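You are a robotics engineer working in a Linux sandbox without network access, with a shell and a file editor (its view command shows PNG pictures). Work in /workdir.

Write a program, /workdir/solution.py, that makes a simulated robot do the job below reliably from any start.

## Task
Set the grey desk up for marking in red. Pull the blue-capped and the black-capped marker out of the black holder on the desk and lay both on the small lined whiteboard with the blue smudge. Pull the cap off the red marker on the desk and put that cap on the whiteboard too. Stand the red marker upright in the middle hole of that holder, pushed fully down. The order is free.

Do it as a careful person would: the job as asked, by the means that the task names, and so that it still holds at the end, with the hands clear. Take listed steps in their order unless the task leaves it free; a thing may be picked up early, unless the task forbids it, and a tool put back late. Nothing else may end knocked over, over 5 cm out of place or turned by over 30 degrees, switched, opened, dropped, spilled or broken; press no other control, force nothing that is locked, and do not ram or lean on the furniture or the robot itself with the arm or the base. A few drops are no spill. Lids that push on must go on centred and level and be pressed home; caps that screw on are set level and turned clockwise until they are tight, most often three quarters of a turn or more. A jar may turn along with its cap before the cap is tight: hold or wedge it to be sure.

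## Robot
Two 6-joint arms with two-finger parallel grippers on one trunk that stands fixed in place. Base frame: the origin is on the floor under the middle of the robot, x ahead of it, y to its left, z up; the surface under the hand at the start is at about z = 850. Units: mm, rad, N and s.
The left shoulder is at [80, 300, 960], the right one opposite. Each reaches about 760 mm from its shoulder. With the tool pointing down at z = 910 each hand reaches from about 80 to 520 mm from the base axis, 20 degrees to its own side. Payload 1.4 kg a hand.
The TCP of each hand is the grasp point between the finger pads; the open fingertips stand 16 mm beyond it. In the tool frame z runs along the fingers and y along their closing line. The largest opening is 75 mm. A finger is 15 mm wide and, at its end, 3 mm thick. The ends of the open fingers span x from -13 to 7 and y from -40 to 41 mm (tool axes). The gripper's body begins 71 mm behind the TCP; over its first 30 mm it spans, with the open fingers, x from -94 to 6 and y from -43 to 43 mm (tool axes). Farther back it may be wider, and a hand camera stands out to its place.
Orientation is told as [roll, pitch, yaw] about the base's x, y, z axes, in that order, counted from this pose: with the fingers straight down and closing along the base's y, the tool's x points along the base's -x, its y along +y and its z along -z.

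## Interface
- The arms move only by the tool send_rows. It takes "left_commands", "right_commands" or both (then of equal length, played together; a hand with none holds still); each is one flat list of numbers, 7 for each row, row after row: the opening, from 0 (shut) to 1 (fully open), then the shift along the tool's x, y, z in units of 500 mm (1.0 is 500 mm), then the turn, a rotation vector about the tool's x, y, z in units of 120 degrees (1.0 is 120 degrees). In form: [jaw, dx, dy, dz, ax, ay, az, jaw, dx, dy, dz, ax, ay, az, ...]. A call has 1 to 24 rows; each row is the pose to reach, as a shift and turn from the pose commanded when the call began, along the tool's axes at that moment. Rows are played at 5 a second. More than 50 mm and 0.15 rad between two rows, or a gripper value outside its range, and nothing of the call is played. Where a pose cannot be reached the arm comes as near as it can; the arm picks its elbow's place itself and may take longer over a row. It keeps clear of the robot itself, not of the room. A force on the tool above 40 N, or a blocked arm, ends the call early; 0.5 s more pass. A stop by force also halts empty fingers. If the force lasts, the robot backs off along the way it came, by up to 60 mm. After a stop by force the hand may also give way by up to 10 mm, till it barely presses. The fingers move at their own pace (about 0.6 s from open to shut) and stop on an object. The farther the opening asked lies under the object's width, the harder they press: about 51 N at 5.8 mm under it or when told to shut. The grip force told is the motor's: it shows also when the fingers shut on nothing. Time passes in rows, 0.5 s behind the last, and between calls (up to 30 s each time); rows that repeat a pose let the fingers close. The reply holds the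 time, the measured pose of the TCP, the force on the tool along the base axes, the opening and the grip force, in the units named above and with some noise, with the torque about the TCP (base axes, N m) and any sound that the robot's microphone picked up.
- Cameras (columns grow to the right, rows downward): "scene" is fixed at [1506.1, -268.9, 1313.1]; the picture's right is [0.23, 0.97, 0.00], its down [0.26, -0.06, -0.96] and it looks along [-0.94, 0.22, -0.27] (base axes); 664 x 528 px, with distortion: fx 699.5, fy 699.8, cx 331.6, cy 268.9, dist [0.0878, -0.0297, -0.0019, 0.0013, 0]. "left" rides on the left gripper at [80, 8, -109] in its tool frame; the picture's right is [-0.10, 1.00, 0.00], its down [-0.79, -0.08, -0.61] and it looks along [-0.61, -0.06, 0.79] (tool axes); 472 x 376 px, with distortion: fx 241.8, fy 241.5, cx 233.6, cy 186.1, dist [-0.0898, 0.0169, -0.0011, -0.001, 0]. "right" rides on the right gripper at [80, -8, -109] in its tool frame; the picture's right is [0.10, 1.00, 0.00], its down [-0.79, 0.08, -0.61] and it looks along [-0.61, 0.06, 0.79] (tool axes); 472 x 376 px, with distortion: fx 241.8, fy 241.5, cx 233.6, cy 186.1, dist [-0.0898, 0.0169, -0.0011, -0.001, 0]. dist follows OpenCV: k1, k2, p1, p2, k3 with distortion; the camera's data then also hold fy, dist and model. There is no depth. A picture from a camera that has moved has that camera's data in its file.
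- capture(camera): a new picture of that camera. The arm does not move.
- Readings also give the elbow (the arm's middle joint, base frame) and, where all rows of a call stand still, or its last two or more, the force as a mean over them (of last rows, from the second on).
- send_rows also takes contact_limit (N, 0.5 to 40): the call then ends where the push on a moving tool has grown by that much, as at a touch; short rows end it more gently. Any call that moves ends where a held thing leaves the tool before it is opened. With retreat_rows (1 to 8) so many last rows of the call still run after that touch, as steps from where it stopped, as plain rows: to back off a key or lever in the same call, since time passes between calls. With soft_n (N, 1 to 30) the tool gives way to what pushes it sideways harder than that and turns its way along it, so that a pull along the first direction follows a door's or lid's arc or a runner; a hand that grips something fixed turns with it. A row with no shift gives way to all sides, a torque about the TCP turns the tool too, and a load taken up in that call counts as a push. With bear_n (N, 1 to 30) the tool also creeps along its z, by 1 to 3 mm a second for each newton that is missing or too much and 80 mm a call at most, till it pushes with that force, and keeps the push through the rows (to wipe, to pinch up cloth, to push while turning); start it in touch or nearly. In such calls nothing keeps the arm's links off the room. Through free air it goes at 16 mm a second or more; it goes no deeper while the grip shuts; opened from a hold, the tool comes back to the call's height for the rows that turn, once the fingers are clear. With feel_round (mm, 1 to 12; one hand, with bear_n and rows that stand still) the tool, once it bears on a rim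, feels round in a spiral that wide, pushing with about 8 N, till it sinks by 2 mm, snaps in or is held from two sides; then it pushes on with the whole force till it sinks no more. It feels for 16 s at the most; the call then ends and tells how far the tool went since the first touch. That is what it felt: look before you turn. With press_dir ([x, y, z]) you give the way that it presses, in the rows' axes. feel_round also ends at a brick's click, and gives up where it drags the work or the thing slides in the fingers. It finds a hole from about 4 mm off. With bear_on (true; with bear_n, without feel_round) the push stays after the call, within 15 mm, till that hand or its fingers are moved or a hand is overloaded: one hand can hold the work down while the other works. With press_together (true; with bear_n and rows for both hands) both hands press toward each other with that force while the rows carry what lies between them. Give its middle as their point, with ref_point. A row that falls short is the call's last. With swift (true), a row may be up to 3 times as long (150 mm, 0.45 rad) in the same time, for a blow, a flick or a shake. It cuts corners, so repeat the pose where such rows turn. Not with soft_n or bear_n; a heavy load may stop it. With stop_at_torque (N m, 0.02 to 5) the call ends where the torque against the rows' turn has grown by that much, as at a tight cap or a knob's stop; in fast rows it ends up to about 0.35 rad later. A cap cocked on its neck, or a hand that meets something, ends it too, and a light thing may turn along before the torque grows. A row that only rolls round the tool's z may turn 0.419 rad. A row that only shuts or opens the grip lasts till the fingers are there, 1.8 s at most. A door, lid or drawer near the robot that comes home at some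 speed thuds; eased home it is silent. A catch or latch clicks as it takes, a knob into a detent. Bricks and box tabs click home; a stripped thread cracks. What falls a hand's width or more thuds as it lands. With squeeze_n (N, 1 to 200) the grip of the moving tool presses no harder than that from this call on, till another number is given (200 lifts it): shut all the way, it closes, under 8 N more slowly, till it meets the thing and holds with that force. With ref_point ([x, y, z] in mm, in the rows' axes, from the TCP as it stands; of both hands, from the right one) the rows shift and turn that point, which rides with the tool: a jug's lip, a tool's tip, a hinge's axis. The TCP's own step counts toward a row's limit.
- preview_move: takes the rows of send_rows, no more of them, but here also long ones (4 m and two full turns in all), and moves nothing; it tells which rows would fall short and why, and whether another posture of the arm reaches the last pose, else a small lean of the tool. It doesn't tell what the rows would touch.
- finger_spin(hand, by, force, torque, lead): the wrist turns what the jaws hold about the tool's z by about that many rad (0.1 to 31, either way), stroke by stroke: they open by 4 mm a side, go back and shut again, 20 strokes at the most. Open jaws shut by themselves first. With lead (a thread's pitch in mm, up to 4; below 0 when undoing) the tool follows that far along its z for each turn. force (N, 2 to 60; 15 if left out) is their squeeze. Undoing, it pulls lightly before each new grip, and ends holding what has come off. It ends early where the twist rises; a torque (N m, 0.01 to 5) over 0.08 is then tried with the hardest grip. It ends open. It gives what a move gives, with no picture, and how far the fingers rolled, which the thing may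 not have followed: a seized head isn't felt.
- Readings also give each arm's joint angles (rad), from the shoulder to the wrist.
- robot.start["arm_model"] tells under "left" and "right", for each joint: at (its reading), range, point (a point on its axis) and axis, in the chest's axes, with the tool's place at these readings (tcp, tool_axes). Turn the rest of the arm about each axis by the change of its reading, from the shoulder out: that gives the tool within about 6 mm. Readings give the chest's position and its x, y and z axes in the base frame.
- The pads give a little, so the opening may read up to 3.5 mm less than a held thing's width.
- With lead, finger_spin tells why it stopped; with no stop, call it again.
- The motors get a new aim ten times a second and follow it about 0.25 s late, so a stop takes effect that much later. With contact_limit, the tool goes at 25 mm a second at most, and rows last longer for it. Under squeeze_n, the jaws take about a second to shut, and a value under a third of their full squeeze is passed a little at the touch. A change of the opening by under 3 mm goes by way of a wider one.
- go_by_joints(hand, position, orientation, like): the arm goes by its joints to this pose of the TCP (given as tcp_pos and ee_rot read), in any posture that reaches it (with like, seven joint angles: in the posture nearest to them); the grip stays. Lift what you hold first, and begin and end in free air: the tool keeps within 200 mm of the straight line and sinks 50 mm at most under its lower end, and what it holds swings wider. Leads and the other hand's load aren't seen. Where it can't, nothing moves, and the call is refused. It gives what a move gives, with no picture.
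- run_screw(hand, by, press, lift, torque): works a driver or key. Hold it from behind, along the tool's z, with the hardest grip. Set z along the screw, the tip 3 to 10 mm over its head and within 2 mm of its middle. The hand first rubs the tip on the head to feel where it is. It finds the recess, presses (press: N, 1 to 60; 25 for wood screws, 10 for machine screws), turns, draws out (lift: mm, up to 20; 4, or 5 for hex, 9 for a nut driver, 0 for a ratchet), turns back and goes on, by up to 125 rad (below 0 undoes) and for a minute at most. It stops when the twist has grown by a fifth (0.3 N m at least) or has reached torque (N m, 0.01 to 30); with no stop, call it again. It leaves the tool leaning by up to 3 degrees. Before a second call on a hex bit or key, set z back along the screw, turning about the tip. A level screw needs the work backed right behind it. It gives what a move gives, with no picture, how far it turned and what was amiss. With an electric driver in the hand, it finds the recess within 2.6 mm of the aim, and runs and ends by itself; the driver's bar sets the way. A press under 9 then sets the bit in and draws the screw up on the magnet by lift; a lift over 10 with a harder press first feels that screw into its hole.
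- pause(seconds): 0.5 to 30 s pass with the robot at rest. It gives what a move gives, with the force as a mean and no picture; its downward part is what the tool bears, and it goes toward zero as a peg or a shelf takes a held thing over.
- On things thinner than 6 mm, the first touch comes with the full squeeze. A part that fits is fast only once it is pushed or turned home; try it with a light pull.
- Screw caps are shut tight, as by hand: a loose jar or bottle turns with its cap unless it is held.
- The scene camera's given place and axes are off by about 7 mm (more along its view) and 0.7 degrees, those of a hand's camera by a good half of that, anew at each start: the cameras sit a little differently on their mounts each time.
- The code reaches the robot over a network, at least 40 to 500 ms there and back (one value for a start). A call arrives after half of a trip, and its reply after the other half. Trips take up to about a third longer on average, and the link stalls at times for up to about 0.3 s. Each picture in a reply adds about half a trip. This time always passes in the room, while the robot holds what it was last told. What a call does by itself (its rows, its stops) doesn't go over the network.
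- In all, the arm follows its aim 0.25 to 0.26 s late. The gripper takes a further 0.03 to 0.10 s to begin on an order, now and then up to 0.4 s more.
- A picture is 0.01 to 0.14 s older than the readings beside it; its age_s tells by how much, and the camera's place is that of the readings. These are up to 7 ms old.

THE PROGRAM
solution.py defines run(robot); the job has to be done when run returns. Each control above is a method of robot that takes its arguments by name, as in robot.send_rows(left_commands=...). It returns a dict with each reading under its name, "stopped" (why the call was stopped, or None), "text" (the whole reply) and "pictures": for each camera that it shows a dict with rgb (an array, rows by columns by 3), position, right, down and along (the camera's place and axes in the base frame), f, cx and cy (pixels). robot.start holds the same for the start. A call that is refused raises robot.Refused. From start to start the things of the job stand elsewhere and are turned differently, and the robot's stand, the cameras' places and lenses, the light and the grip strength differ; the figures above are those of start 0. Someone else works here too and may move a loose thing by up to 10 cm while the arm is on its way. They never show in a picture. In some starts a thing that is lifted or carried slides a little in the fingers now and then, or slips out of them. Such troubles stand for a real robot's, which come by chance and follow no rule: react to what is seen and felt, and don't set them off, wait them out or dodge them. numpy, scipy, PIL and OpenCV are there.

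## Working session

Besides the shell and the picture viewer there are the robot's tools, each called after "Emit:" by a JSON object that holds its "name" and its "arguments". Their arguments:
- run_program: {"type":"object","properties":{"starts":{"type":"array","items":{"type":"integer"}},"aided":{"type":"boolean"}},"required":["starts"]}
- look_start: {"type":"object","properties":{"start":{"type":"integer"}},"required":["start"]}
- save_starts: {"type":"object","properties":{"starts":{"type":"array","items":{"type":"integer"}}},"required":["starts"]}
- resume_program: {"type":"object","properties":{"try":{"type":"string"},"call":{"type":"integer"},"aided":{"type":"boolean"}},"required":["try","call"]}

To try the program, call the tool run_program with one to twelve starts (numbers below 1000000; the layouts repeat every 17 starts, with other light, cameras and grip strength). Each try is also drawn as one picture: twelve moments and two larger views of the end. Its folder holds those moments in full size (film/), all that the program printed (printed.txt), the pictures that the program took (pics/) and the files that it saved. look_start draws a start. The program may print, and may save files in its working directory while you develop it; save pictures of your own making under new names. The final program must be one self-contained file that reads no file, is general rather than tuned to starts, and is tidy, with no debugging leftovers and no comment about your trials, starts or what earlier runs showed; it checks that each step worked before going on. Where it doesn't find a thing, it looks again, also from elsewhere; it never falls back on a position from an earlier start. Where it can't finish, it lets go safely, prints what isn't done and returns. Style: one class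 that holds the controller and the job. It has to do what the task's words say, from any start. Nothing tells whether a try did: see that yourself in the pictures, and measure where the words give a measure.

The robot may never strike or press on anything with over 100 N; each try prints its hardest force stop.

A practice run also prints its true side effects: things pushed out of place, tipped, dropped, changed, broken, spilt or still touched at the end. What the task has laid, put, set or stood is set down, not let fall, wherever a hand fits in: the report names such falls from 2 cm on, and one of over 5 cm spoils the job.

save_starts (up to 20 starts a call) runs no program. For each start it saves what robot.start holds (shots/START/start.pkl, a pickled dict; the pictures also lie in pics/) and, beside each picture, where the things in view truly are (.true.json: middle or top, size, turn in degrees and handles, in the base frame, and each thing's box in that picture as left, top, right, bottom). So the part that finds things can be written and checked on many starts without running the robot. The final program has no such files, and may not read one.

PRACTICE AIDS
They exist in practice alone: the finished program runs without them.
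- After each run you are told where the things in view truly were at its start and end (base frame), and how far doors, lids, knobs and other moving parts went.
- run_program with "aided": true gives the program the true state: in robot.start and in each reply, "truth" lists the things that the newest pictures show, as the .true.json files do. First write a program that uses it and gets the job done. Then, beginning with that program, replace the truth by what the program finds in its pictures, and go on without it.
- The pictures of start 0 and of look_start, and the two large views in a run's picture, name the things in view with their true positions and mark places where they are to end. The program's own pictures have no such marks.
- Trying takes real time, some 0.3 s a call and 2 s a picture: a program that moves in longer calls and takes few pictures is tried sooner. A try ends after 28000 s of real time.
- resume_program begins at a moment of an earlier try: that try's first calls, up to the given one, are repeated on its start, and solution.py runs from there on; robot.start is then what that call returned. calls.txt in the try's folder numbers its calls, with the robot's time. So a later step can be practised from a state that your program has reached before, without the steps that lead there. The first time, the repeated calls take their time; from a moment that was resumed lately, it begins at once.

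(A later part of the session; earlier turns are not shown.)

View /tmp/sc1.png

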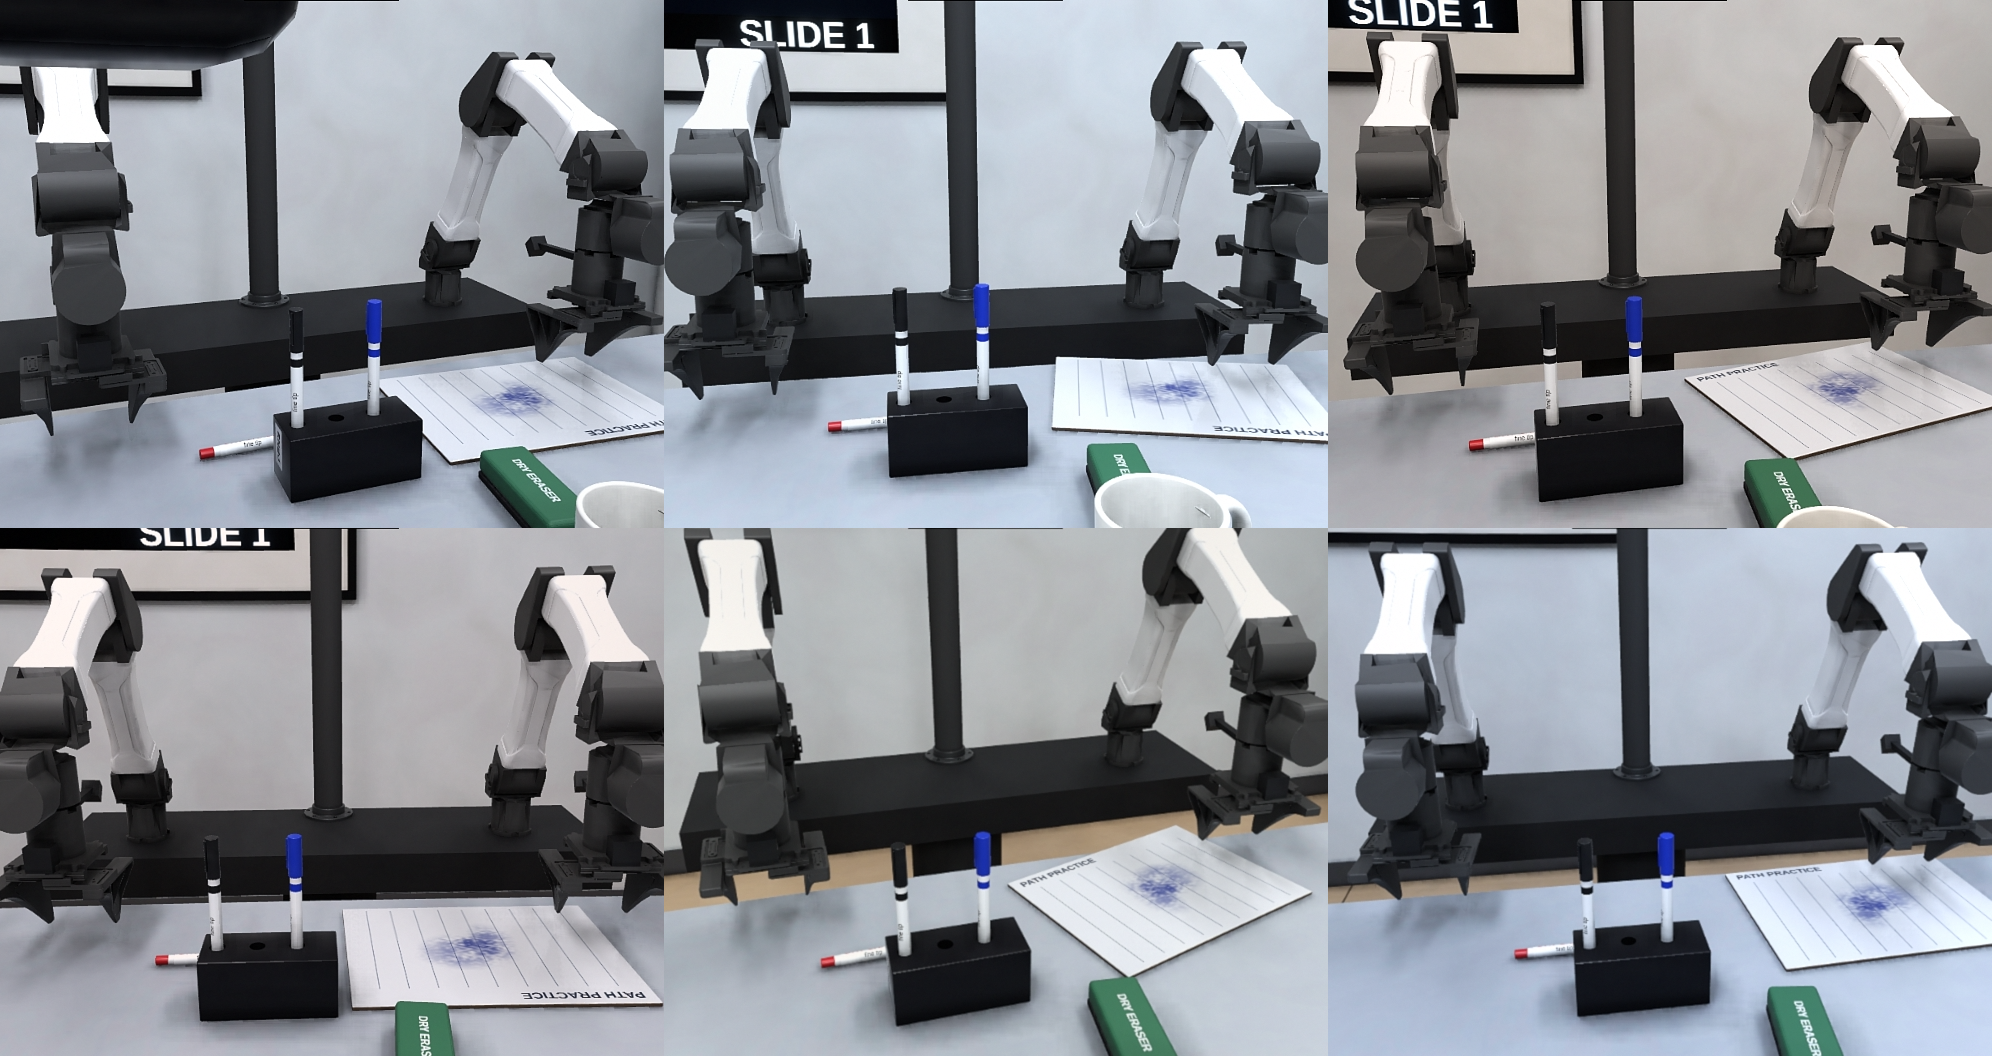

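View /tmp/sc2.png

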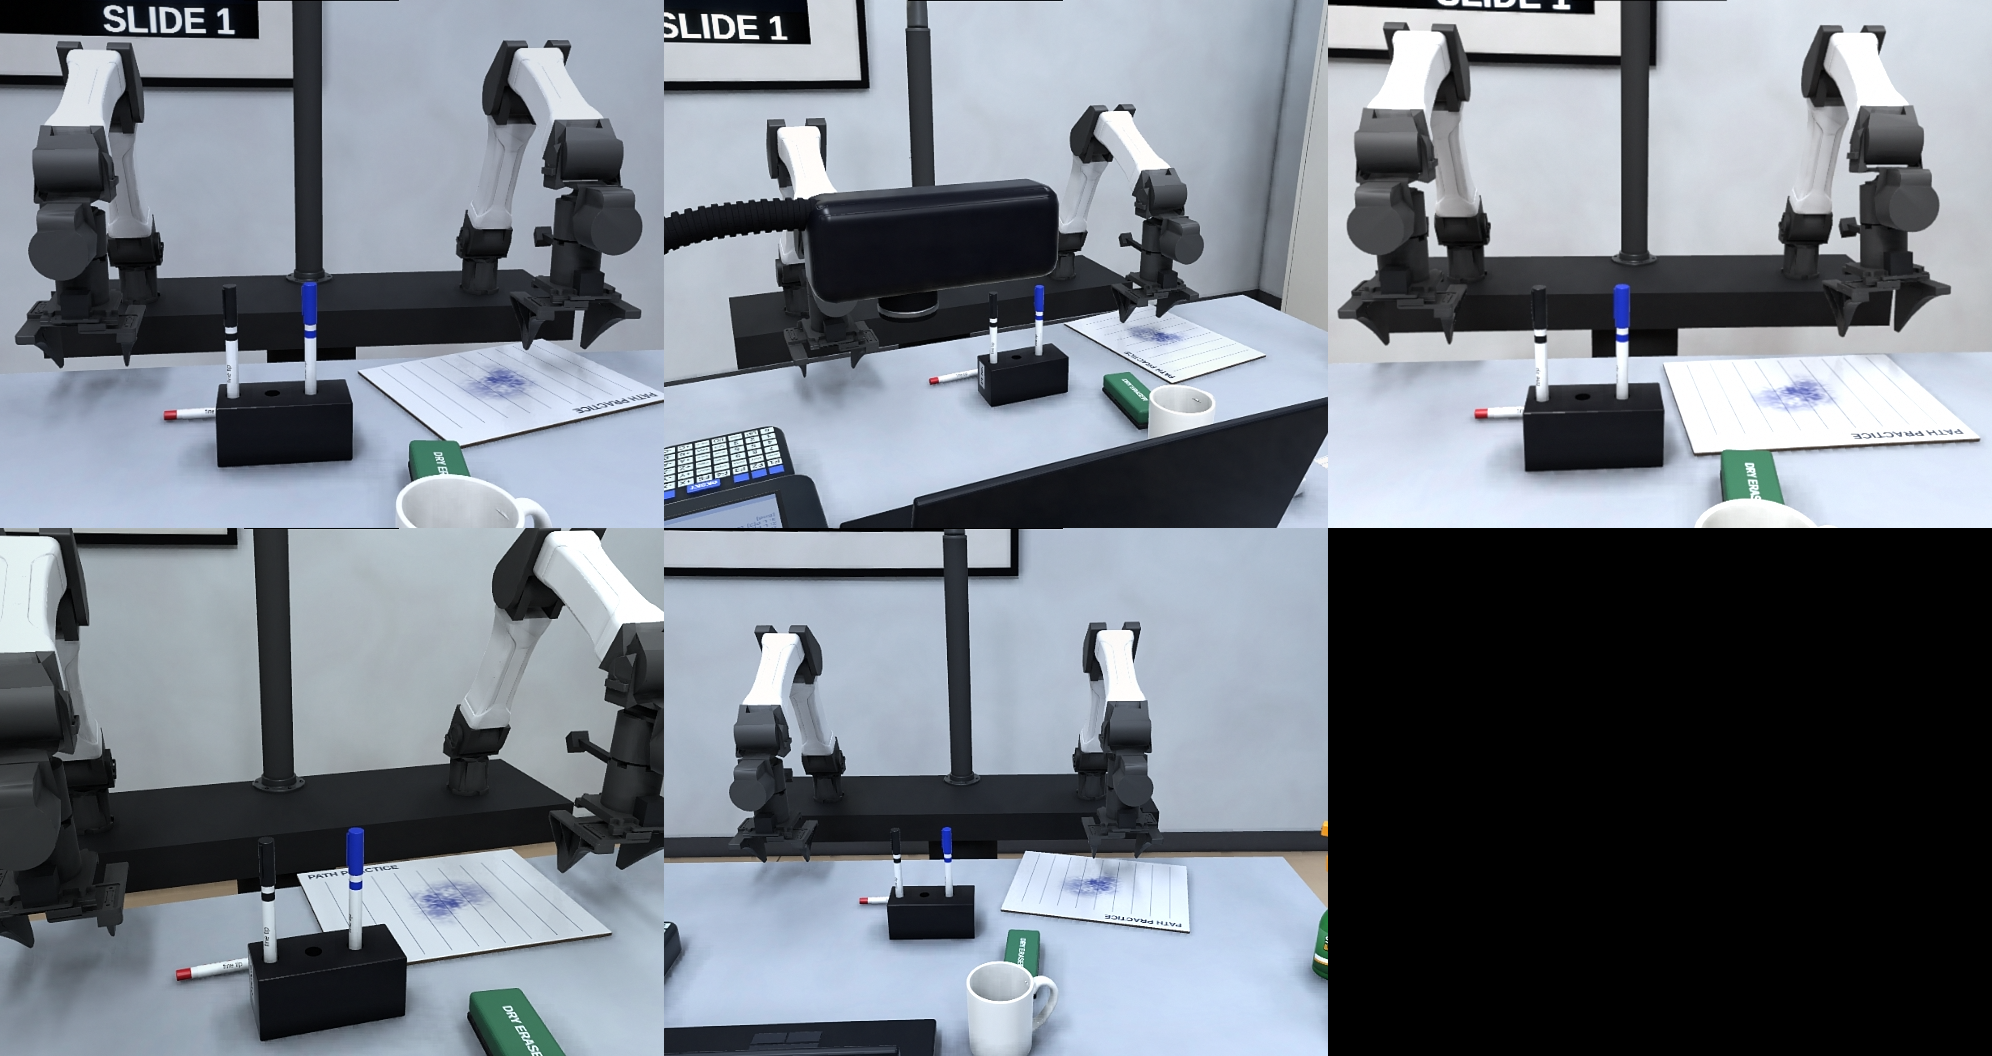

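```bash
mkdir -p /workdir/dev; cd /workdir/dev; cat > kin.py <<'EOF'
import numpy as np, pickle
from scipy.spatial.transform import Rotation as Rot
R0=np.diag([-1.,1.,-1.])
def rv(v): return Rot.from_rotvec(v).as_matrix()
def rpy(r): return Rot.from_euler('xyz',r).as_matrix()@R0
def toolR(az,tilt,roll=0):
    "az: heading, tilt: from straight down toward heading, roll about base z before tilt (deg)"
    return Rot.from_euler('z',az,degrees=True).as_matrix()@Rot.from_euler('y',-tilt,degrees=True).as_matrix()@Rot.from_euler('z',roll,degrees=True).as_matrix()@R0
class Arm:
    def __init__(s,start,side):
        m=start['arm_model'][side]; k=[0,1,3,4,5,6]
        c=np.array(start['chest position'])
        s.at=np.array(m['at'])[k]; s.rng=np.array(m['range'])[k]
        s.pt=np.array(m['point'])[k]+c; s.ax=np.array(m['axis'])[k]; s.ax/=np.linalg.norm(s.ax,axis=1)[:,None]
        s.tcp=np.array(m['tcp'])+c; s.R=np.array(m['tool_axes']).T
    def fk(s,q,jac=False):
        R=np.eye(3); t=np.zeros(3); P=[];A=[]
        for i in range(6):
            P.append(R@s.pt[i]+t); A.append(R@s.ax[i])
            Ri=rv(s.ax[i]*(q[i]-s.at[i]))
            t=t+R@(s.pt[i]-Ri@s.pt[i]); R=R@Ri
        p=R@s.tcp+t
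        if jac:
            P=np.array(P);A=np.array(A)
            return p,R@s.R,np.vstack([np.cross(A,p-P).T,A.T]),P
        return p,R@s.R
    def ik(s,p,R,q=None):
        q=s.at.copy() if q is None else q.copy()
        W=np.array([1,1,1,200,200,200.])
        for it in range(60):
            pp,RR,J,_=s.fk(q,True)
            e=np.r_[p-pp,Rot.from_matrix(R@RR.T).as_rotvec()]*W
            if np.linalg.norm(e)<0.05: break
            J=J*W[:,None]
            dq=np.linalg.solve(J.T@J+100*np.eye(6),J.T@e)
            dq*=min(1,0.4/np.abs(dq).max())
            q=np.clip(q+dq,s.rng[:,0],s.rng[:,1])
        return q,np.linalg.norm(e)
if __name__=='__main__':
    st=pickle.load(open('../shots/0/start.pkl','rb'))
    L=Arm(st,'left');Rr=Arm(st,'right')
    np.set_printoptions(precision=2,suppress=True,linewidth=150)
    for z in (865,970):
      print('z',z)
      for tilt in (-30,-20,-10,0,10,20,30,45,60,75,90):
        ok=[]
        for r in range(100,820,10):
            q,e=L.ik(np.array([60+r,300,z]),toolR(0,tilt))
            if e<1: ok.append(r)
        print(' tilt',tilt,(ok[0],ok[-1]) if ok else None)
    for x,y in((469,-134),(519,-134),(569,-134),(519,-84),(519,-184)):
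        az=np.degrees(np.arctan2(y+300,x-60))
        for tilt in (0,10,20,30):
            q,e=Rr.ik(np.array([x,y,866]),toolR(az,tilt,90-az)); print(x,y,tilt,q,round(e,1))
EOF
python3 kin.py
python3 -c "
from PIL import Image
im=Image.new('RGB',(472*4,376*2))
for i,s in enumerate([1,2,9,13]):
    im.paste(Image.open(f'/workdir/shots/{s}/pics/000_left.png'),(472*i,0))
    im.paste(Image.open(f'/workdir/shots/{s}/pics/000_right.png'),(472*i,376))
im.save('/tmp/h.png')
"
```

```text
z 865
 tilt -30 (100, 300)
 tilt -20 (100, 360)
 tilt -10 (100, 410)
 tilt 0 (100, 460)
 tilt 10 (100, 510)
 tilt 20 (100, 550)
 tilt 30 (100, 600)
 tilt 45 (130, 660)
 tilt 60 (270, 710)
 tilt 75 (330, 750)
 tilt 90 (510, 770)
z 970
 tilt -30 None
 tilt -20 (100, 210)
 tilt -10 (100, 310)
 tilt 0 (100, 390)
 tilt 10 (100, 460)
 tilt 20 (100, 510)
 tilt 30 (100, 560)
 tilt 45 (100, 630)
 tilt 60 (140, 690)
 tilt 75 (210, 740)
 tilt 90 (330, 770)
469 -134 0 [ 0.47  0.81  1.15  1.18  1.57 -1.1 ] 0.0
469 -134 10 [ 0.48  0.63  1.46  0.88  1.59 -1.09] 0.0
469 -134 20 [ 0.49  0.49  1.71  0.59  1.61 -1.09] 0.0
469 -134 30 [ 0.49  0.38  1.94  0.3   1.63 -1.09] 0.0
519 -134 0 [ 0.43  1.09  0.63  1.42  1.57 -1.14] 0.0
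519 -134 10 [ 0.43  0.82  1.13  1.02  1.59 -1.14] 0.0
519 -134 20 [ 0.44  0.65  1.45  0.69  1.6  -1.14] 0.0
519 -134 30 [ 0.45  0.53  1.71  0.38  1.62 -1.14] 0.0
569 -134 0 [ 0.39  1.39  0.05  1.54  1.57 -1.18] 25.3
569 -134 10 [ 0.4   1.13  0.55  1.28  1.58 -1.18] 0.0
569 -134 20 [ 0.4   0.85  1.11  0.83  1.6  -1.18] 0.0
569 -134 30 [ 0.4   0.7   1.44  0.48  1.62 -1.18] 0.0
519 -84 0 [ 0.52  1.34  0.12  1.54  1.57 -1.06] 12.6
519 -84 10 [ 0.52  0.94  0.9   1.12  1.58 -1.05] 0.0
519 -84 20 [ 0.52  0.74  1.29  0.76  1.6  -1.05] 0.0
519 -84 30 [ 0.53  0.61  1.58  0.43  1.62 -1.05] 0.0
519 -184 0 [ 0.34  0.95  0.9   1.3   1.57 -1.24] 0.0
519 -184 10 [ 0.34  0.74  1.28  0.95  1.59 -1.23] 0.0
519 -184 20 [ 0.35  0.59  1.57  0.64  1.6  -1.23] 0.0
519 -184 30 [ 0.35  0.48  1.81  0.34  1.62 -1.23] 0.0
```

View /tmp/h.png

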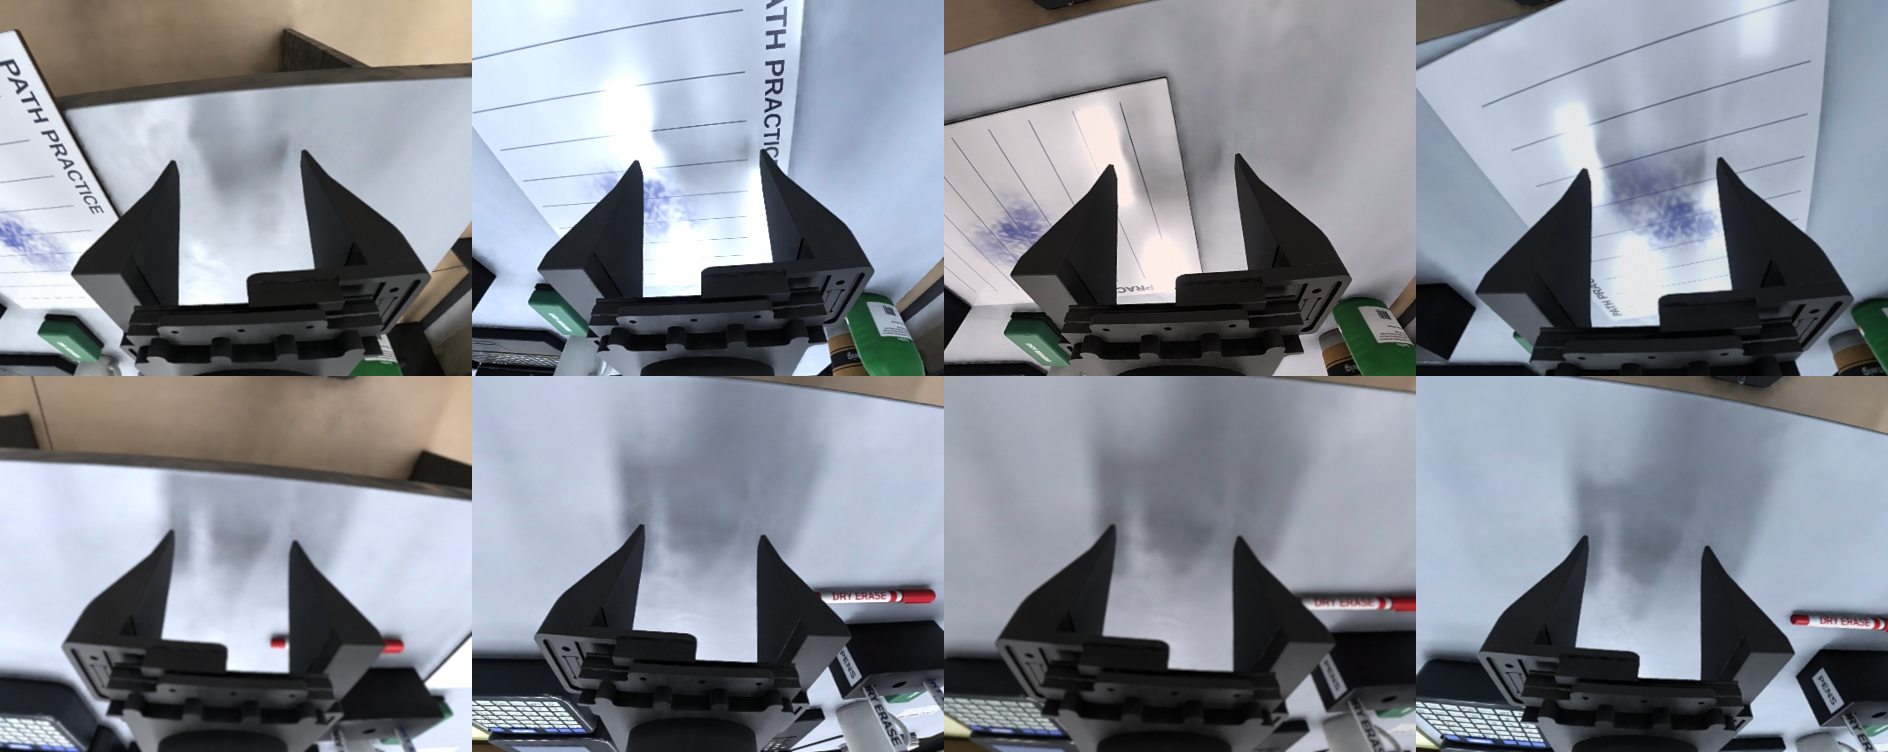

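```bash
cd /workdir/dev; cat > base0.py <<'EOF'
import numpy as np, pickle, time, os
from scipy.spatial.transform import Rotation as Rot
np.set_printoptions(precision=2,suppress=True,linewidth=150)
R0=np.diag([-1.,1.,-1.])
def rv(v): return Rot.from_rotvec(v).as_matrix()
def rpy(r): return Rot.from_euler('xyz',r).as_matrix()@R0
def toolR(az,tilt,roll=0):
    return Rot.from_euler('z',az,degrees=True).as_matrix()@Rot.from_euler('y',-tilt,degrees=True).as_matrix()@Rot.from_euler('z',roll,degrees=True).as_matrix()@R0
class X:
    def __init__(s,robot):
        s.r=robot; s.last=robot.start; s.log=[('start',{},robot.start)]; s.jaw={'left':1.,'right':1.}
        s.cmd={h:s.pose(h) for h in s.jaw}
        s.truth=robot.start.get('truth')
    def call(s,name,**k):
        t=time.time()
        o=getattr(s.r,name)(**k); s.log.append((name,k,o))
        if 'left_tcp_pos' in o: s.last=o
        if o.get('stopped'): print('STOPPED',len(s.log)-1,o['stopped'])
        return o
    def pose(s,h): return np.array(s.last[h+'_tcp_pos'],float),rpy(s.last[h+'_ee_rot'])
    def rows(s,h,p,R,jaw=None,step=30,astep=0.12,hold=0):
        if jaw is not None: s.jaw[h]=jaw
        p0,Rc=s.cmd[h]
        d=Rc.T@(np.array(p,float)-p0); w=Rot.from_matrix(Rc.T@R).as_rotvec()
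        n=int(max(1,np.ceil(np.linalg.norm(d)/step),np.ceil(np.linalg.norm(w)/astep)))
        out=[]
        for i in list(range(1,n+1))+[n]*hold: out+=[s.jaw[h],*(d*i/n/500),*(w*i/n/(2*np.pi/3))]
        return [float(x) for x in out]
    def go(s,h,p,R=None,jaw=None,step=30,astep=0.12,hold=0,**k):
        if R is None: R=s.cmd[h][1]
        o=s.call('send_rows',**{h+'_commands':s.rows(h,p,R,jaw,step,astep,hold)},**k)
        s.cmd[h]=(np.array(p,float),R)
        pm,Rm=s.pose(h)
        print(len(s.log)-1,'t',o['t'],h,'cmd',np.array(p,float),'err',pm-p,'rot',np.degrees(Rot.from_matrix(Rm@R.T).as_rotvec()),'F',o[h+'_wrist_force'],'gap',o[h+'_finger_gap'],o[h+'_grip_force'],list(o.get('pictures',{})))
        if o.get('stopped'): s.cmd[h]=s.pose(h)
        return o
    def rel(s,h,d,**k): return s.go(h,s.cmd[h][0]+np.array(d,float),**k)
    def cap(s,c): 
        o=s.call('capture',camera=c); print(len(s.log)-1,'capture',c); return o
    def thing(s,n,k=0):
        T=s.truth
        if isinstance(T,dict): T=T['things']
        return np.array([t for t in T if t['name']==n][k].get('centre'),float)
    def save(s): pickle.dump(s.log,open('log.pkl','wb'))
EOF
cat > e1.py <<'EOF'
def run(robot):
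    x=X(robot)
    print(os.getcwd(),[a for a in dir(robot) if not a.startswith('_')])
    print(str(robot.start['truth'])[:300])
    try:
        red=x.thing('red marker'); blue=x.thing('blue marker')
        o=x.go('right',[400,-300,960]); print(o['text']); print(o.keys())
        x.go('right',[red[0]-50,red[1]-60,980],toolR(25,20,65))
        x.cap('right'); x.cap('scene')
        for d in ([1,0,0],[1,0,0],[1,0,0],[2,0,0],[-1,0,0],[-1,0,0],[-2,0,0],[-2,0,0],[0,2,0],[0,2,0],[0,-2,0],[0,-2,0],[0,0,2],[0,0,2],[0,0,-2],[0,0,-2]):
            x.rel('right',d)
        x.go('right',[red[0]-15,red[1]-10,930],toolR(25,15,65),jaw=0.45)
        x.cap('right'); x.cap('scene')
        x.go('right',[red[0]-50,red[1]-60,980],toolR(25,20,65))
        x.go('right',[400,-300,960],toolR(0,0))
        x.go('left',[400,300,980])
        az=np.degrees(np.arctan2(blue[1]-300,blue[0]-60)); R=toolR(az,80)
        g=np.array([blue[0],blue[1],968])
        x.go('left',g-R[:,2]*140+[0,0,30],R)
        x.cap('left'); x.cap('scene')
        x.go('left',g-R[:,2]*70,R,jaw=0.6)
        x.cap('left')
        x.go('left',g-R[:,2]*30,R)
        o=x.cap('left'); print(o['text']); print(o.keys()); x.cap('scene')
        o=x.call('preview_move',left_commands=x.rows('left',g+R[:,2]*200,R)); print(o['text'])
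        x.go('left',g-R[:,2]*140+[0,0,30],R)
    finally:
        x.save()
EOF
cat base0.py e1.py > ../solution.py
```

```text
(no output)
```

Emit:
{"name": "run_program", "arguments": {"starts": [4], "aided": true}}

```text
start 4: the program ran to its end; ended at 36 s after 36 calls; force stops 0; side effects: none; picture: runs/002_start4/film.png
truly, at the start (base frame, mm): blue marker middle [600.0, -43.0, 948.0], turned -90.0 degrees; lap whiteboard middle [466.0, 182.0, 852.0], turned 0.0 degrees; black marker middle [600.0, -120.0, 948.0], turned -50.0 degrees; red marker middle [519.0, -134.0, 856.0], turned 0.0 degrees; lap whiteboard top [466.0, 182.0, 855.0], turned 0.0 degrees; desk marker holder second hole top [600.0, -81.0, 882.0], turned -90.0 degrees; marker cap middle [519.0, -78.0, 857.0], turned 0.0 degrees; marker cap middle [600.0, -120.0, 1004.0], turned -50.0 degrees; desk marker holder middle [600.0, -70.0, 881.0], turned -90.0 degrees; marker cap middle [600.0, -43.0, 1004.0], turned -90.0 degrees; board eraser middle [710.0, 65.0, 865.0], turned -6.0 degrees; board cleaner spray middle [720.0, 505.0, 962.0], turned 60.0 degrees; pendant reset key middle [752.0, -534.0, 897.0], slid to -0.0 (shut 0.0, open 2.0)
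truly, at the end (base frame, mm): blue marker middle [600.0, -43.0, 948.0], turned -90.0 degrees; lap whiteboard middle [466.0, 182.0, 852.0], turned 0.0 degrees; black marker middle [600.0, -120.0, 948.0], turned -50.0 degrees; red marker middle [519.0, -134.0, 856.0], turned 0.0 degrees; lap whiteboard top [466.0, 182.0, 855.0], turned 0.0 degrees; desk marker holder second hole top [600.0, -81.0, 882.0], turned -90.0 degrees; marker cap middle [600.0, -43.0, 1004.0], turned -90.0 degrees; marker cap middle [600.0, -120.0, 1004.0], turned -50.0 degrees; marker cap middle [519.0, -78.0, 857.0], turned 0.0 degrees; desk marker holder middle [600.0, -70.0, 881.0], turned -90.0 degrees; board eraser middle [710.0, 65.0, 865.0], turned -6.0 degrees; mug middle [855.0, 50.0, 897.0], turned 110.0 degrees; pendant reset key middle [752.0, -534.0, 897.0], slid to -0.0 (shut 0.0, open 2.0)
truly, parts that move: pendant reset key slides from 0 (shut) to 2 (open) mm: -0 at the start, -0 to -0 on the way, -0 at the end
 11.5 right cmd [ 470. -194.  980.] err [ 1.8 -2.2 -2.5] rot [-0.24  0.49 -0.57] F [3.8, 2.0, 1.2] gap 75.2 0.0 []
12 t 12.4 right cmd [ 468. -194.  980.] err [ 1.3 -2.5 -3.8] rot [-0.3   0.65 -0.54] F [3.9, 1.1, 1.4] gap 75.2 0.1 []
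13 t 13.3 right cmd [ 468. -192.  980.] err [ 1.1 -2.7 -3.8] rot [-0.24  0.65 -0.37] F [3.4, -1.2, -0.3] gap 75.2 0.1 []
14 t 14.2 right cmd [ 468. -190.  980.] err [ 0.1 -1.9 -3.9] rot [-0.25  0.71 -0.25] F [1.9, 0.2, 0.8] gap 75.2 0.1 []
15 t 15.1 right cmd [ 468. -192.  980.] err [ 0.1 -0.5 -3.6] rot [-0.25  0.65 -0.31] F [3.2, 1.8, 0.2] gap 75.2 0.1 []
16 t 15.9 right cmd [ 468. -194.  980.] err [ 0.5  0.5 -3.2] rot [-0.13  0.66 -0.31] F [3.9, 1.9, 0.3] gap 75.2 0.1 []
17 t 16.8 right cmd [ 468. -194.  982.] err [ 0.4  0.4 -5.1] rot [-0.13  0.66 -0.31] F [1.9, 0.2, -1.2] gap 75.2 0.1 []
18 t 17.7 right cmd [ 468. -194.  984.] err [-0.3 -0.4 -6.9] rot [-0.25  0.88 -0.4 ] F [-1.4, 0.4, -4.7] gap 75.2 0.0 []
19 t 18.6 right cmd [ 468. -194.  982.] err [-0.3 -0.2 -4.8] rot [-0.25  0.88 -0.4 ] F [1.8, 1.7, 0.5] gap 75.2 0.0 []
20 t 19.5 right cmd [ 468. -194.  980.] err [ 0.4 -0.2 -2.8] rot [-0.24  0.66 -0.43] F [0.0, 1.0, -0.2] gap 75.2 0.1 []
21 t 20.8 right cmd [ 504. -144.  930.] err [ 0.6 -2.8  1.9] rot [ 0.2  -0.15  0.1 ] F [-7.2, -3.5, -2.0] gap 33.4 0.0 []
22 capture right
23 capture scene
24 t 22.6 right cmd [ 469. -194.  980.] err [ 3.4  0.4 -2.3] rot [-0.11 -0.14 -0.26] F [7.6, 3.1, 1.7] gap 33.4 0.1 []
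25 t 26.1 right cmd [ 400. -300.  960.] err [0.5 0.2 3. ] rot [-0.4  -0.69  0.63] F [-0.5, -0.1, -0.5] gap 33.4 0.1 []
26 t 27.5 left cmd [400. 300. 980.] err [-0.4 -0.1 -3.6] rot [0.   0.57 0.11] F [3.4, -1.0, -0.8] gap 75.1 0.1 []
27 t 30.8 left cmd [ 483.62   30.92 1022.31] err [0.28 0.28 4.19] rot [-0.3  -0.07  0.3 ] F [-0.5, 2.6, 2.8] gap 75.1 0.0 []
28 capture left
29 capture scene
30 t 32.7 left cmd [541.81  -6.04 980.16] err [-2.51  1.64 -1.16] rot [0.07 0.44 0.3 ] F [-5.3, 3.7, 1.3] gap 45.2 0.1 []
31 capture left
32 t 34.1 left cmd [575.06 -27.16 973.21] err [-0.76  1.26  3.79] rot [-0.48 -0.43  0.24] F [-7.2, 4.7, 0.5] gap 45.2 0.1 []
33 capture left
taken
dict_keys(['stopped', 'text', 'taken', 'truth', 'pictures'])
34 capture scene
left hand would fall short: row 6, 7, 8 (row 6: the arm is stretched; short by 19.0 mm and 0.0 rad; no clear posture reaches the last pose from here)
36 t 36.3 left cmd [ 483.62   30.92 1022.31] err [ 3.58 -2.22 -0.11] rot [-0.32 -0.19  0.24] F [6.6, -3.4, -0.6] gap 45.2 0.0 []
```

```bash
cd /workdir; ls runs runs/002_start4 runs/002_start4/pics runs/002_start4/film; head -45 runs/002_start4/printed.txt | cut -c1-400; head -5 runs/002_start4/calls.txt
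```

```text
runs:
002_start4

runs/002_start4:
calls.txt
film
film.png
log.pkl
pics
printed.txt
solution.py

runs/002_start4/film:
00_0s.png
01_5s.png
02_5s.png
03_11s.png
04_16s.png
05_21s.png
06_21s.png
07_28s.png
08_31s.png
09_35s.png
10_35s.png
11_36s.png

runs/002_start4/pics:
000_left.json
000_left.png
000_right.json
000_right.png
000_scene.json
000_scene.png
003_right.json
003_right.png
004_scene.json
004_scene.png
024_right.json
024_right.png
025_scene.json
025_scene.png
031_left.json
031_left.png
032_scene.json
032_scene.png
034_left.json
034_left.png
036_left.json
036_left.png
037_scene.json
037_scene.png
/workdir/runs/002_start4 ['Refused', 'start']
[{'name': 'blue marker', 'centre': [600.0, -43.0, 948.0], 'size': [11.0, 11.0, 132.0], 'yaw': -90.0, 'tilt': 0, 'foot_top_z': [882.0, 1014.0]}, {'name': 'lap whiteboard', 'centre': [466.0, 182.0, 852.0], 'size': [300.0, 220.0, 5.0], 'yaw': 0.0, 'tilt': 0, 'foot_top_z': [850.0, 855.0]}, {'name': 'bla
1 t 1.2 right cmd [ 400. -300.  960.] err [-1.3  0.8 -6.4] rot [-0.01  1.09 -0.06] F [-1.9, -0.5, -2.7] gap 75.2 0.0 []
t: 1.2
left_tcp_pos: [397.2, 299.3, 885.1]
left_ee_rot: [-0.009, -0.003, -0.005]
left_wrist_force: [-0.1, 0.1, -0.2]
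left_ft_torque: [0.03, 0.03, 0.01]
left_finger_gap: 75.1
left_grip_force: 0.1
left_joint angles: [-0.002, 0.464, 0.0, 1.628, 1.045, 1.562, -0.005]
left_elbow: [197.4, 299.4, 1194.5]
right_tcp_pos: [398.7, -299.2, 953.6]
right_ee_rot: [-0.005, 0.033, 0.009]
right_wrist_force: [-1.9, -0.5, -2.7]
right_ft_torque: [0.0, -0.04, -0.01]
right_finger_gap: 75.2
right_grip_force: 0.0
right_joint angles: [0.005, 0.466, 0.0, 1.36, 1.351, 1.576, -0.003]
right_elbow: [198.9, -299.2, 1196.1]
right joints allow a turn about the tool's z of: [2.094, -2.094]
chest position: [0.1, -0.2, 959.9]
chest axes: [[1.0, 0.0, 0.0], [0.0, 1.0, 0.0], [0.0, 0.0, 1.0]]
dict_keys(['stopped', 'text', 't', 'left_tcp_pos', 'left_ee_rot', 'left_wrist_force', 'left_ft_torque', 'left_finger_gap', 'left_grip_force', 'left_joint angles', 'left_elbow', 'right_tcp_pos', 'right_ee_rot', 'right_wrist_force', 'right_ft_torque', 'right_finger_gap', 'right_grip_force', 'right_joint angles', 'right_elbow', "right joints allow a turn about the tool's z of", 'chest position', 'che
2 t 4.7 right cmd [ 469. -194.  980.] err [ 1.5 -2.2 -2.8] rot [-0.24  0.66 -0.72] F [3.9, 1.0, 0.5] gap 75.2 0.0 []
3 capture right
4 capture scene
5 t 6.2 right cmd [ 470. -194.  980.] err [ 0.6 -2.4 -2.8] rot [-0.24  0.66 -0.66] F [2.6, 0.1, 0.0] gap 75.2 0.1 []
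6 t 7.1 right cmd [ 471. -194.  980.] err [-0.3 -2.2 -2.8] rot [-0.24  0.66 -0.66] F [0.2, -0.5, -0.8] gap 75.2 0.1 []
7 t 8.0 right cmd [ 472. -194.  980.] err [-1.1 -2.6 -2.7] rot [-0.24  0.66 -0.66] F [-1.1, -0.7, -1.5] gap 75.2 0.1 []
8 t 8.9 right cmd [ 474. -194.  980.] err [-2.1 -2.5 -1.8] rot [-0.18  0.54 -0.56] F [-3.7, -1.3, -1.6] gap 75.2 0.1 []
9 t 9.7 right cmd [ 473. -194.  980.] err [-1.  -2.8 -1.7] rot [-0.24  0.49 -0.57] F [-1.8, 0.1, -0.9] gap 75.2 0.1 []
10 t 10.6 right cmd [ 472. -194.  980.] err [-0.1 -2.7 -1.7] rot [-0.24  0.49 -0.57] F [0.3, -0.3, 0.2] gap 75.2 0.1 []
11 t 11.5 right cmd [ 470. -194.  980.] err [ 1.8 -2.2 -2.5] rot [-0.24  0.49 -0.57] F [3.8, 2.0, 1.2] gap 75.2 0.0 []
12 t 12.4 right cmd [ 468. -194.  980.] err [ 1.3 -2.5 -3.8] rot [-0.3   0.65 -0.54] F [3.9, 1.1, 1.4] gap 75.2 0.1 []
13 t 13.3 right cmd [ 468. -192.  980.] err [ 1.1 -2.7 -3.8] rot [-0.24  0.65 -0.37] F [3.4, -1.2, -0.3] gap 75.2 0.1 []
14 t 14.2 right cmd [ 468. -190.  980.] err [ 0.1 -1.9 -3.9] rot [-0.25  0.71 -0.25] F [1.9, 0.2, 0.8] gap 75.2 0.1 []
15 t 15.1 right cmd [ 468. -192.  980.] err [ 0.1 -0.5 -3.6] rot [-0.25  0.65 -0.31] F [3.2, 1.8, 0.2] gap 75.2 0.1 []
16 t 15.9 right cmd [ 468. -194.  980.] err [ 0.5  0.5 -3.2] rot [-0.13  0.66 -0.31] F [3.9, 1.9, 0.3] gap 75.2 0.1 []
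17 t 16.8 right cmd [ 468. -194.  982.] err [ 0.4  0.4 -5.1] rot [-0.13  0.66 -0.31] F [1.9, 0.2, -1.2] gap 75.2 0.1 []
18 t 17.7 right cmd [ 468. -194.  984.] err [-0.3 -0.4 -6.9] rot [-0.25  0.88 -0.4 ] F [-1.4, 0.4, -4.7] gap 75.2 0.0 []
19 t 18.6 right cmd [ 468. -194.  982.] err [-0.3 -0.2 -4.8] rot [-0.25  0.88 -0.4 ] F [1.8, 1.7, 0.5] gap 75.2 0.0 []
20 t 19.5 right cmd [ 468. -194.  980.] err [ 0.4 -0.2 -2.8] rot [-0.24  0.66 -0.43] F [0.0, 1.0, -0.2] gap 75.2 0.1 []
21 t 20.8 right cmd [ 504. -144.  930.] err [ 0.6 -2.8  1.9] rot [ 0.2  -0.15  0.1 ] F [-7.2, -3.5, -2.0] gap 33.4 0.0 []
22 capture right
1 1.2 s send_rows
2 4.7 s send_rows
3 4.9 s capture
4 5.2 s capture
5 6.2 s send_rows
```

View /workdir/runs/002_start4/film.png

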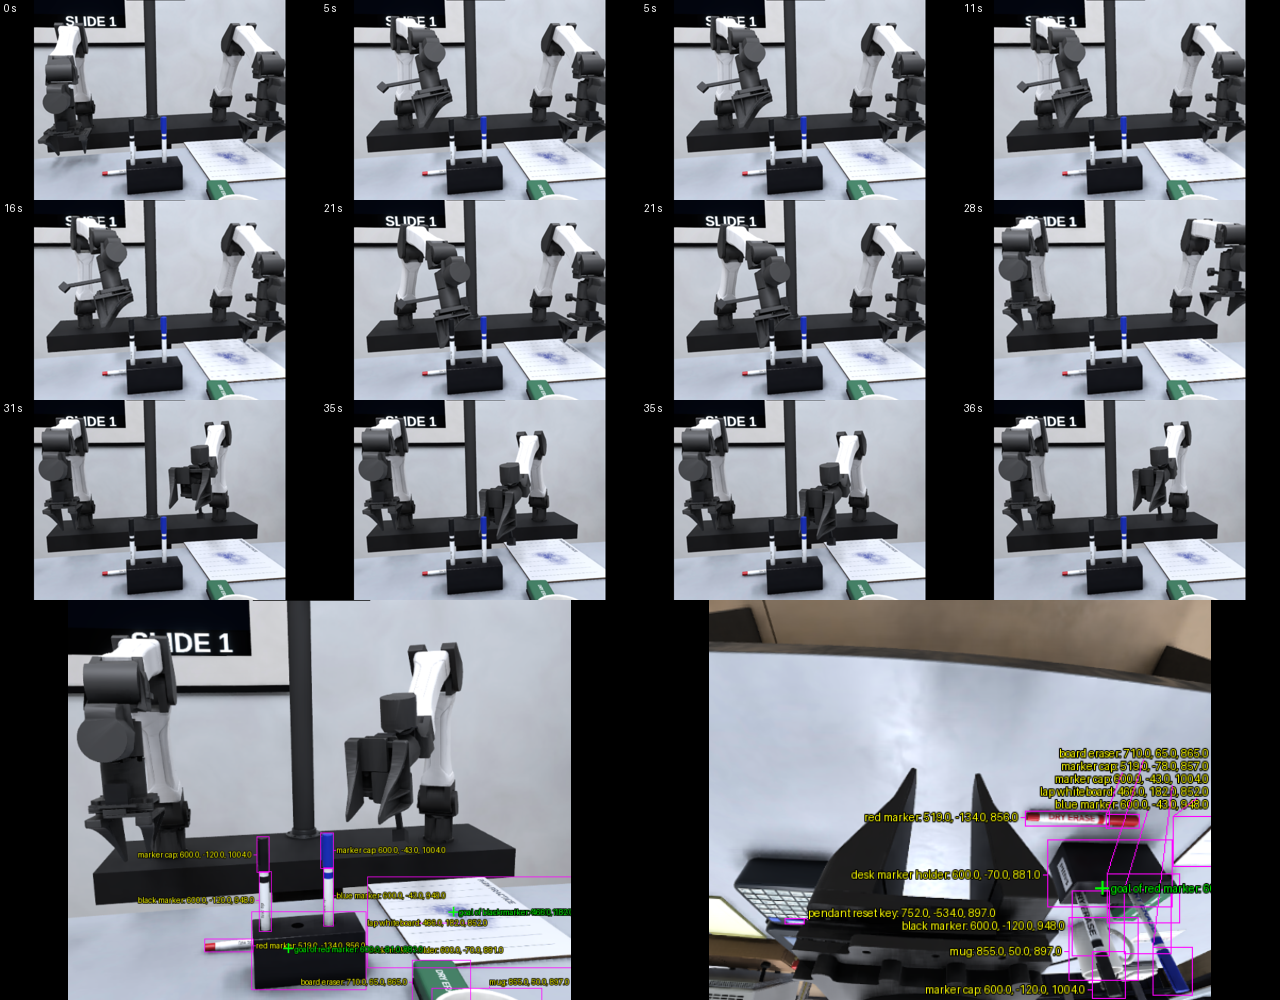

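```bash
cd /workdir/dev; cat > mont.py <<'EOF'
import sys
from PIL import Image, ImageDraw
def mont(files,out,cols=3,scale=1.0):
    ims=[Image.open(f).convert('RGB') for f in files]
    w=max(i.width for i in ims); h=max(i.height for i in ims)
    w=int(w*scale);h=int(h*scale)
    rows=(len(ims)+cols-1)//cols
    M=Image.new('RGB',(w*cols,h*rows))
    for k,i in enumerate(ims):
        i=i.resize((int(i.width*scale),int(i.height*scale)),Image.LANCZOS)
        ImageDraw.Draw(i).text((3,3),'/'.join(files[k].split('/')[-3::2]),fill=(255,255,0))
        M.paste(i,(w*(k%cols),h*(k//cols)))
    M.save(out)
if __name__=='__main__':
    mont(sys.argv[4:],sys.argv[1],int(sys.argv[2]),float(sys.argv[3]))
EOF
P=../runs/002_start4/pics; python3 mont.py /tmp/m.png 3 1.3 $P/003_right.png $P/024_right.png $P/031_left.png $P/034_left.png $P/036_left.png;  python3 mont.py /tmp/m2.png 2 1.0 $P/025_scene.png $P/037_scene.png
```

```text
(no output)
```

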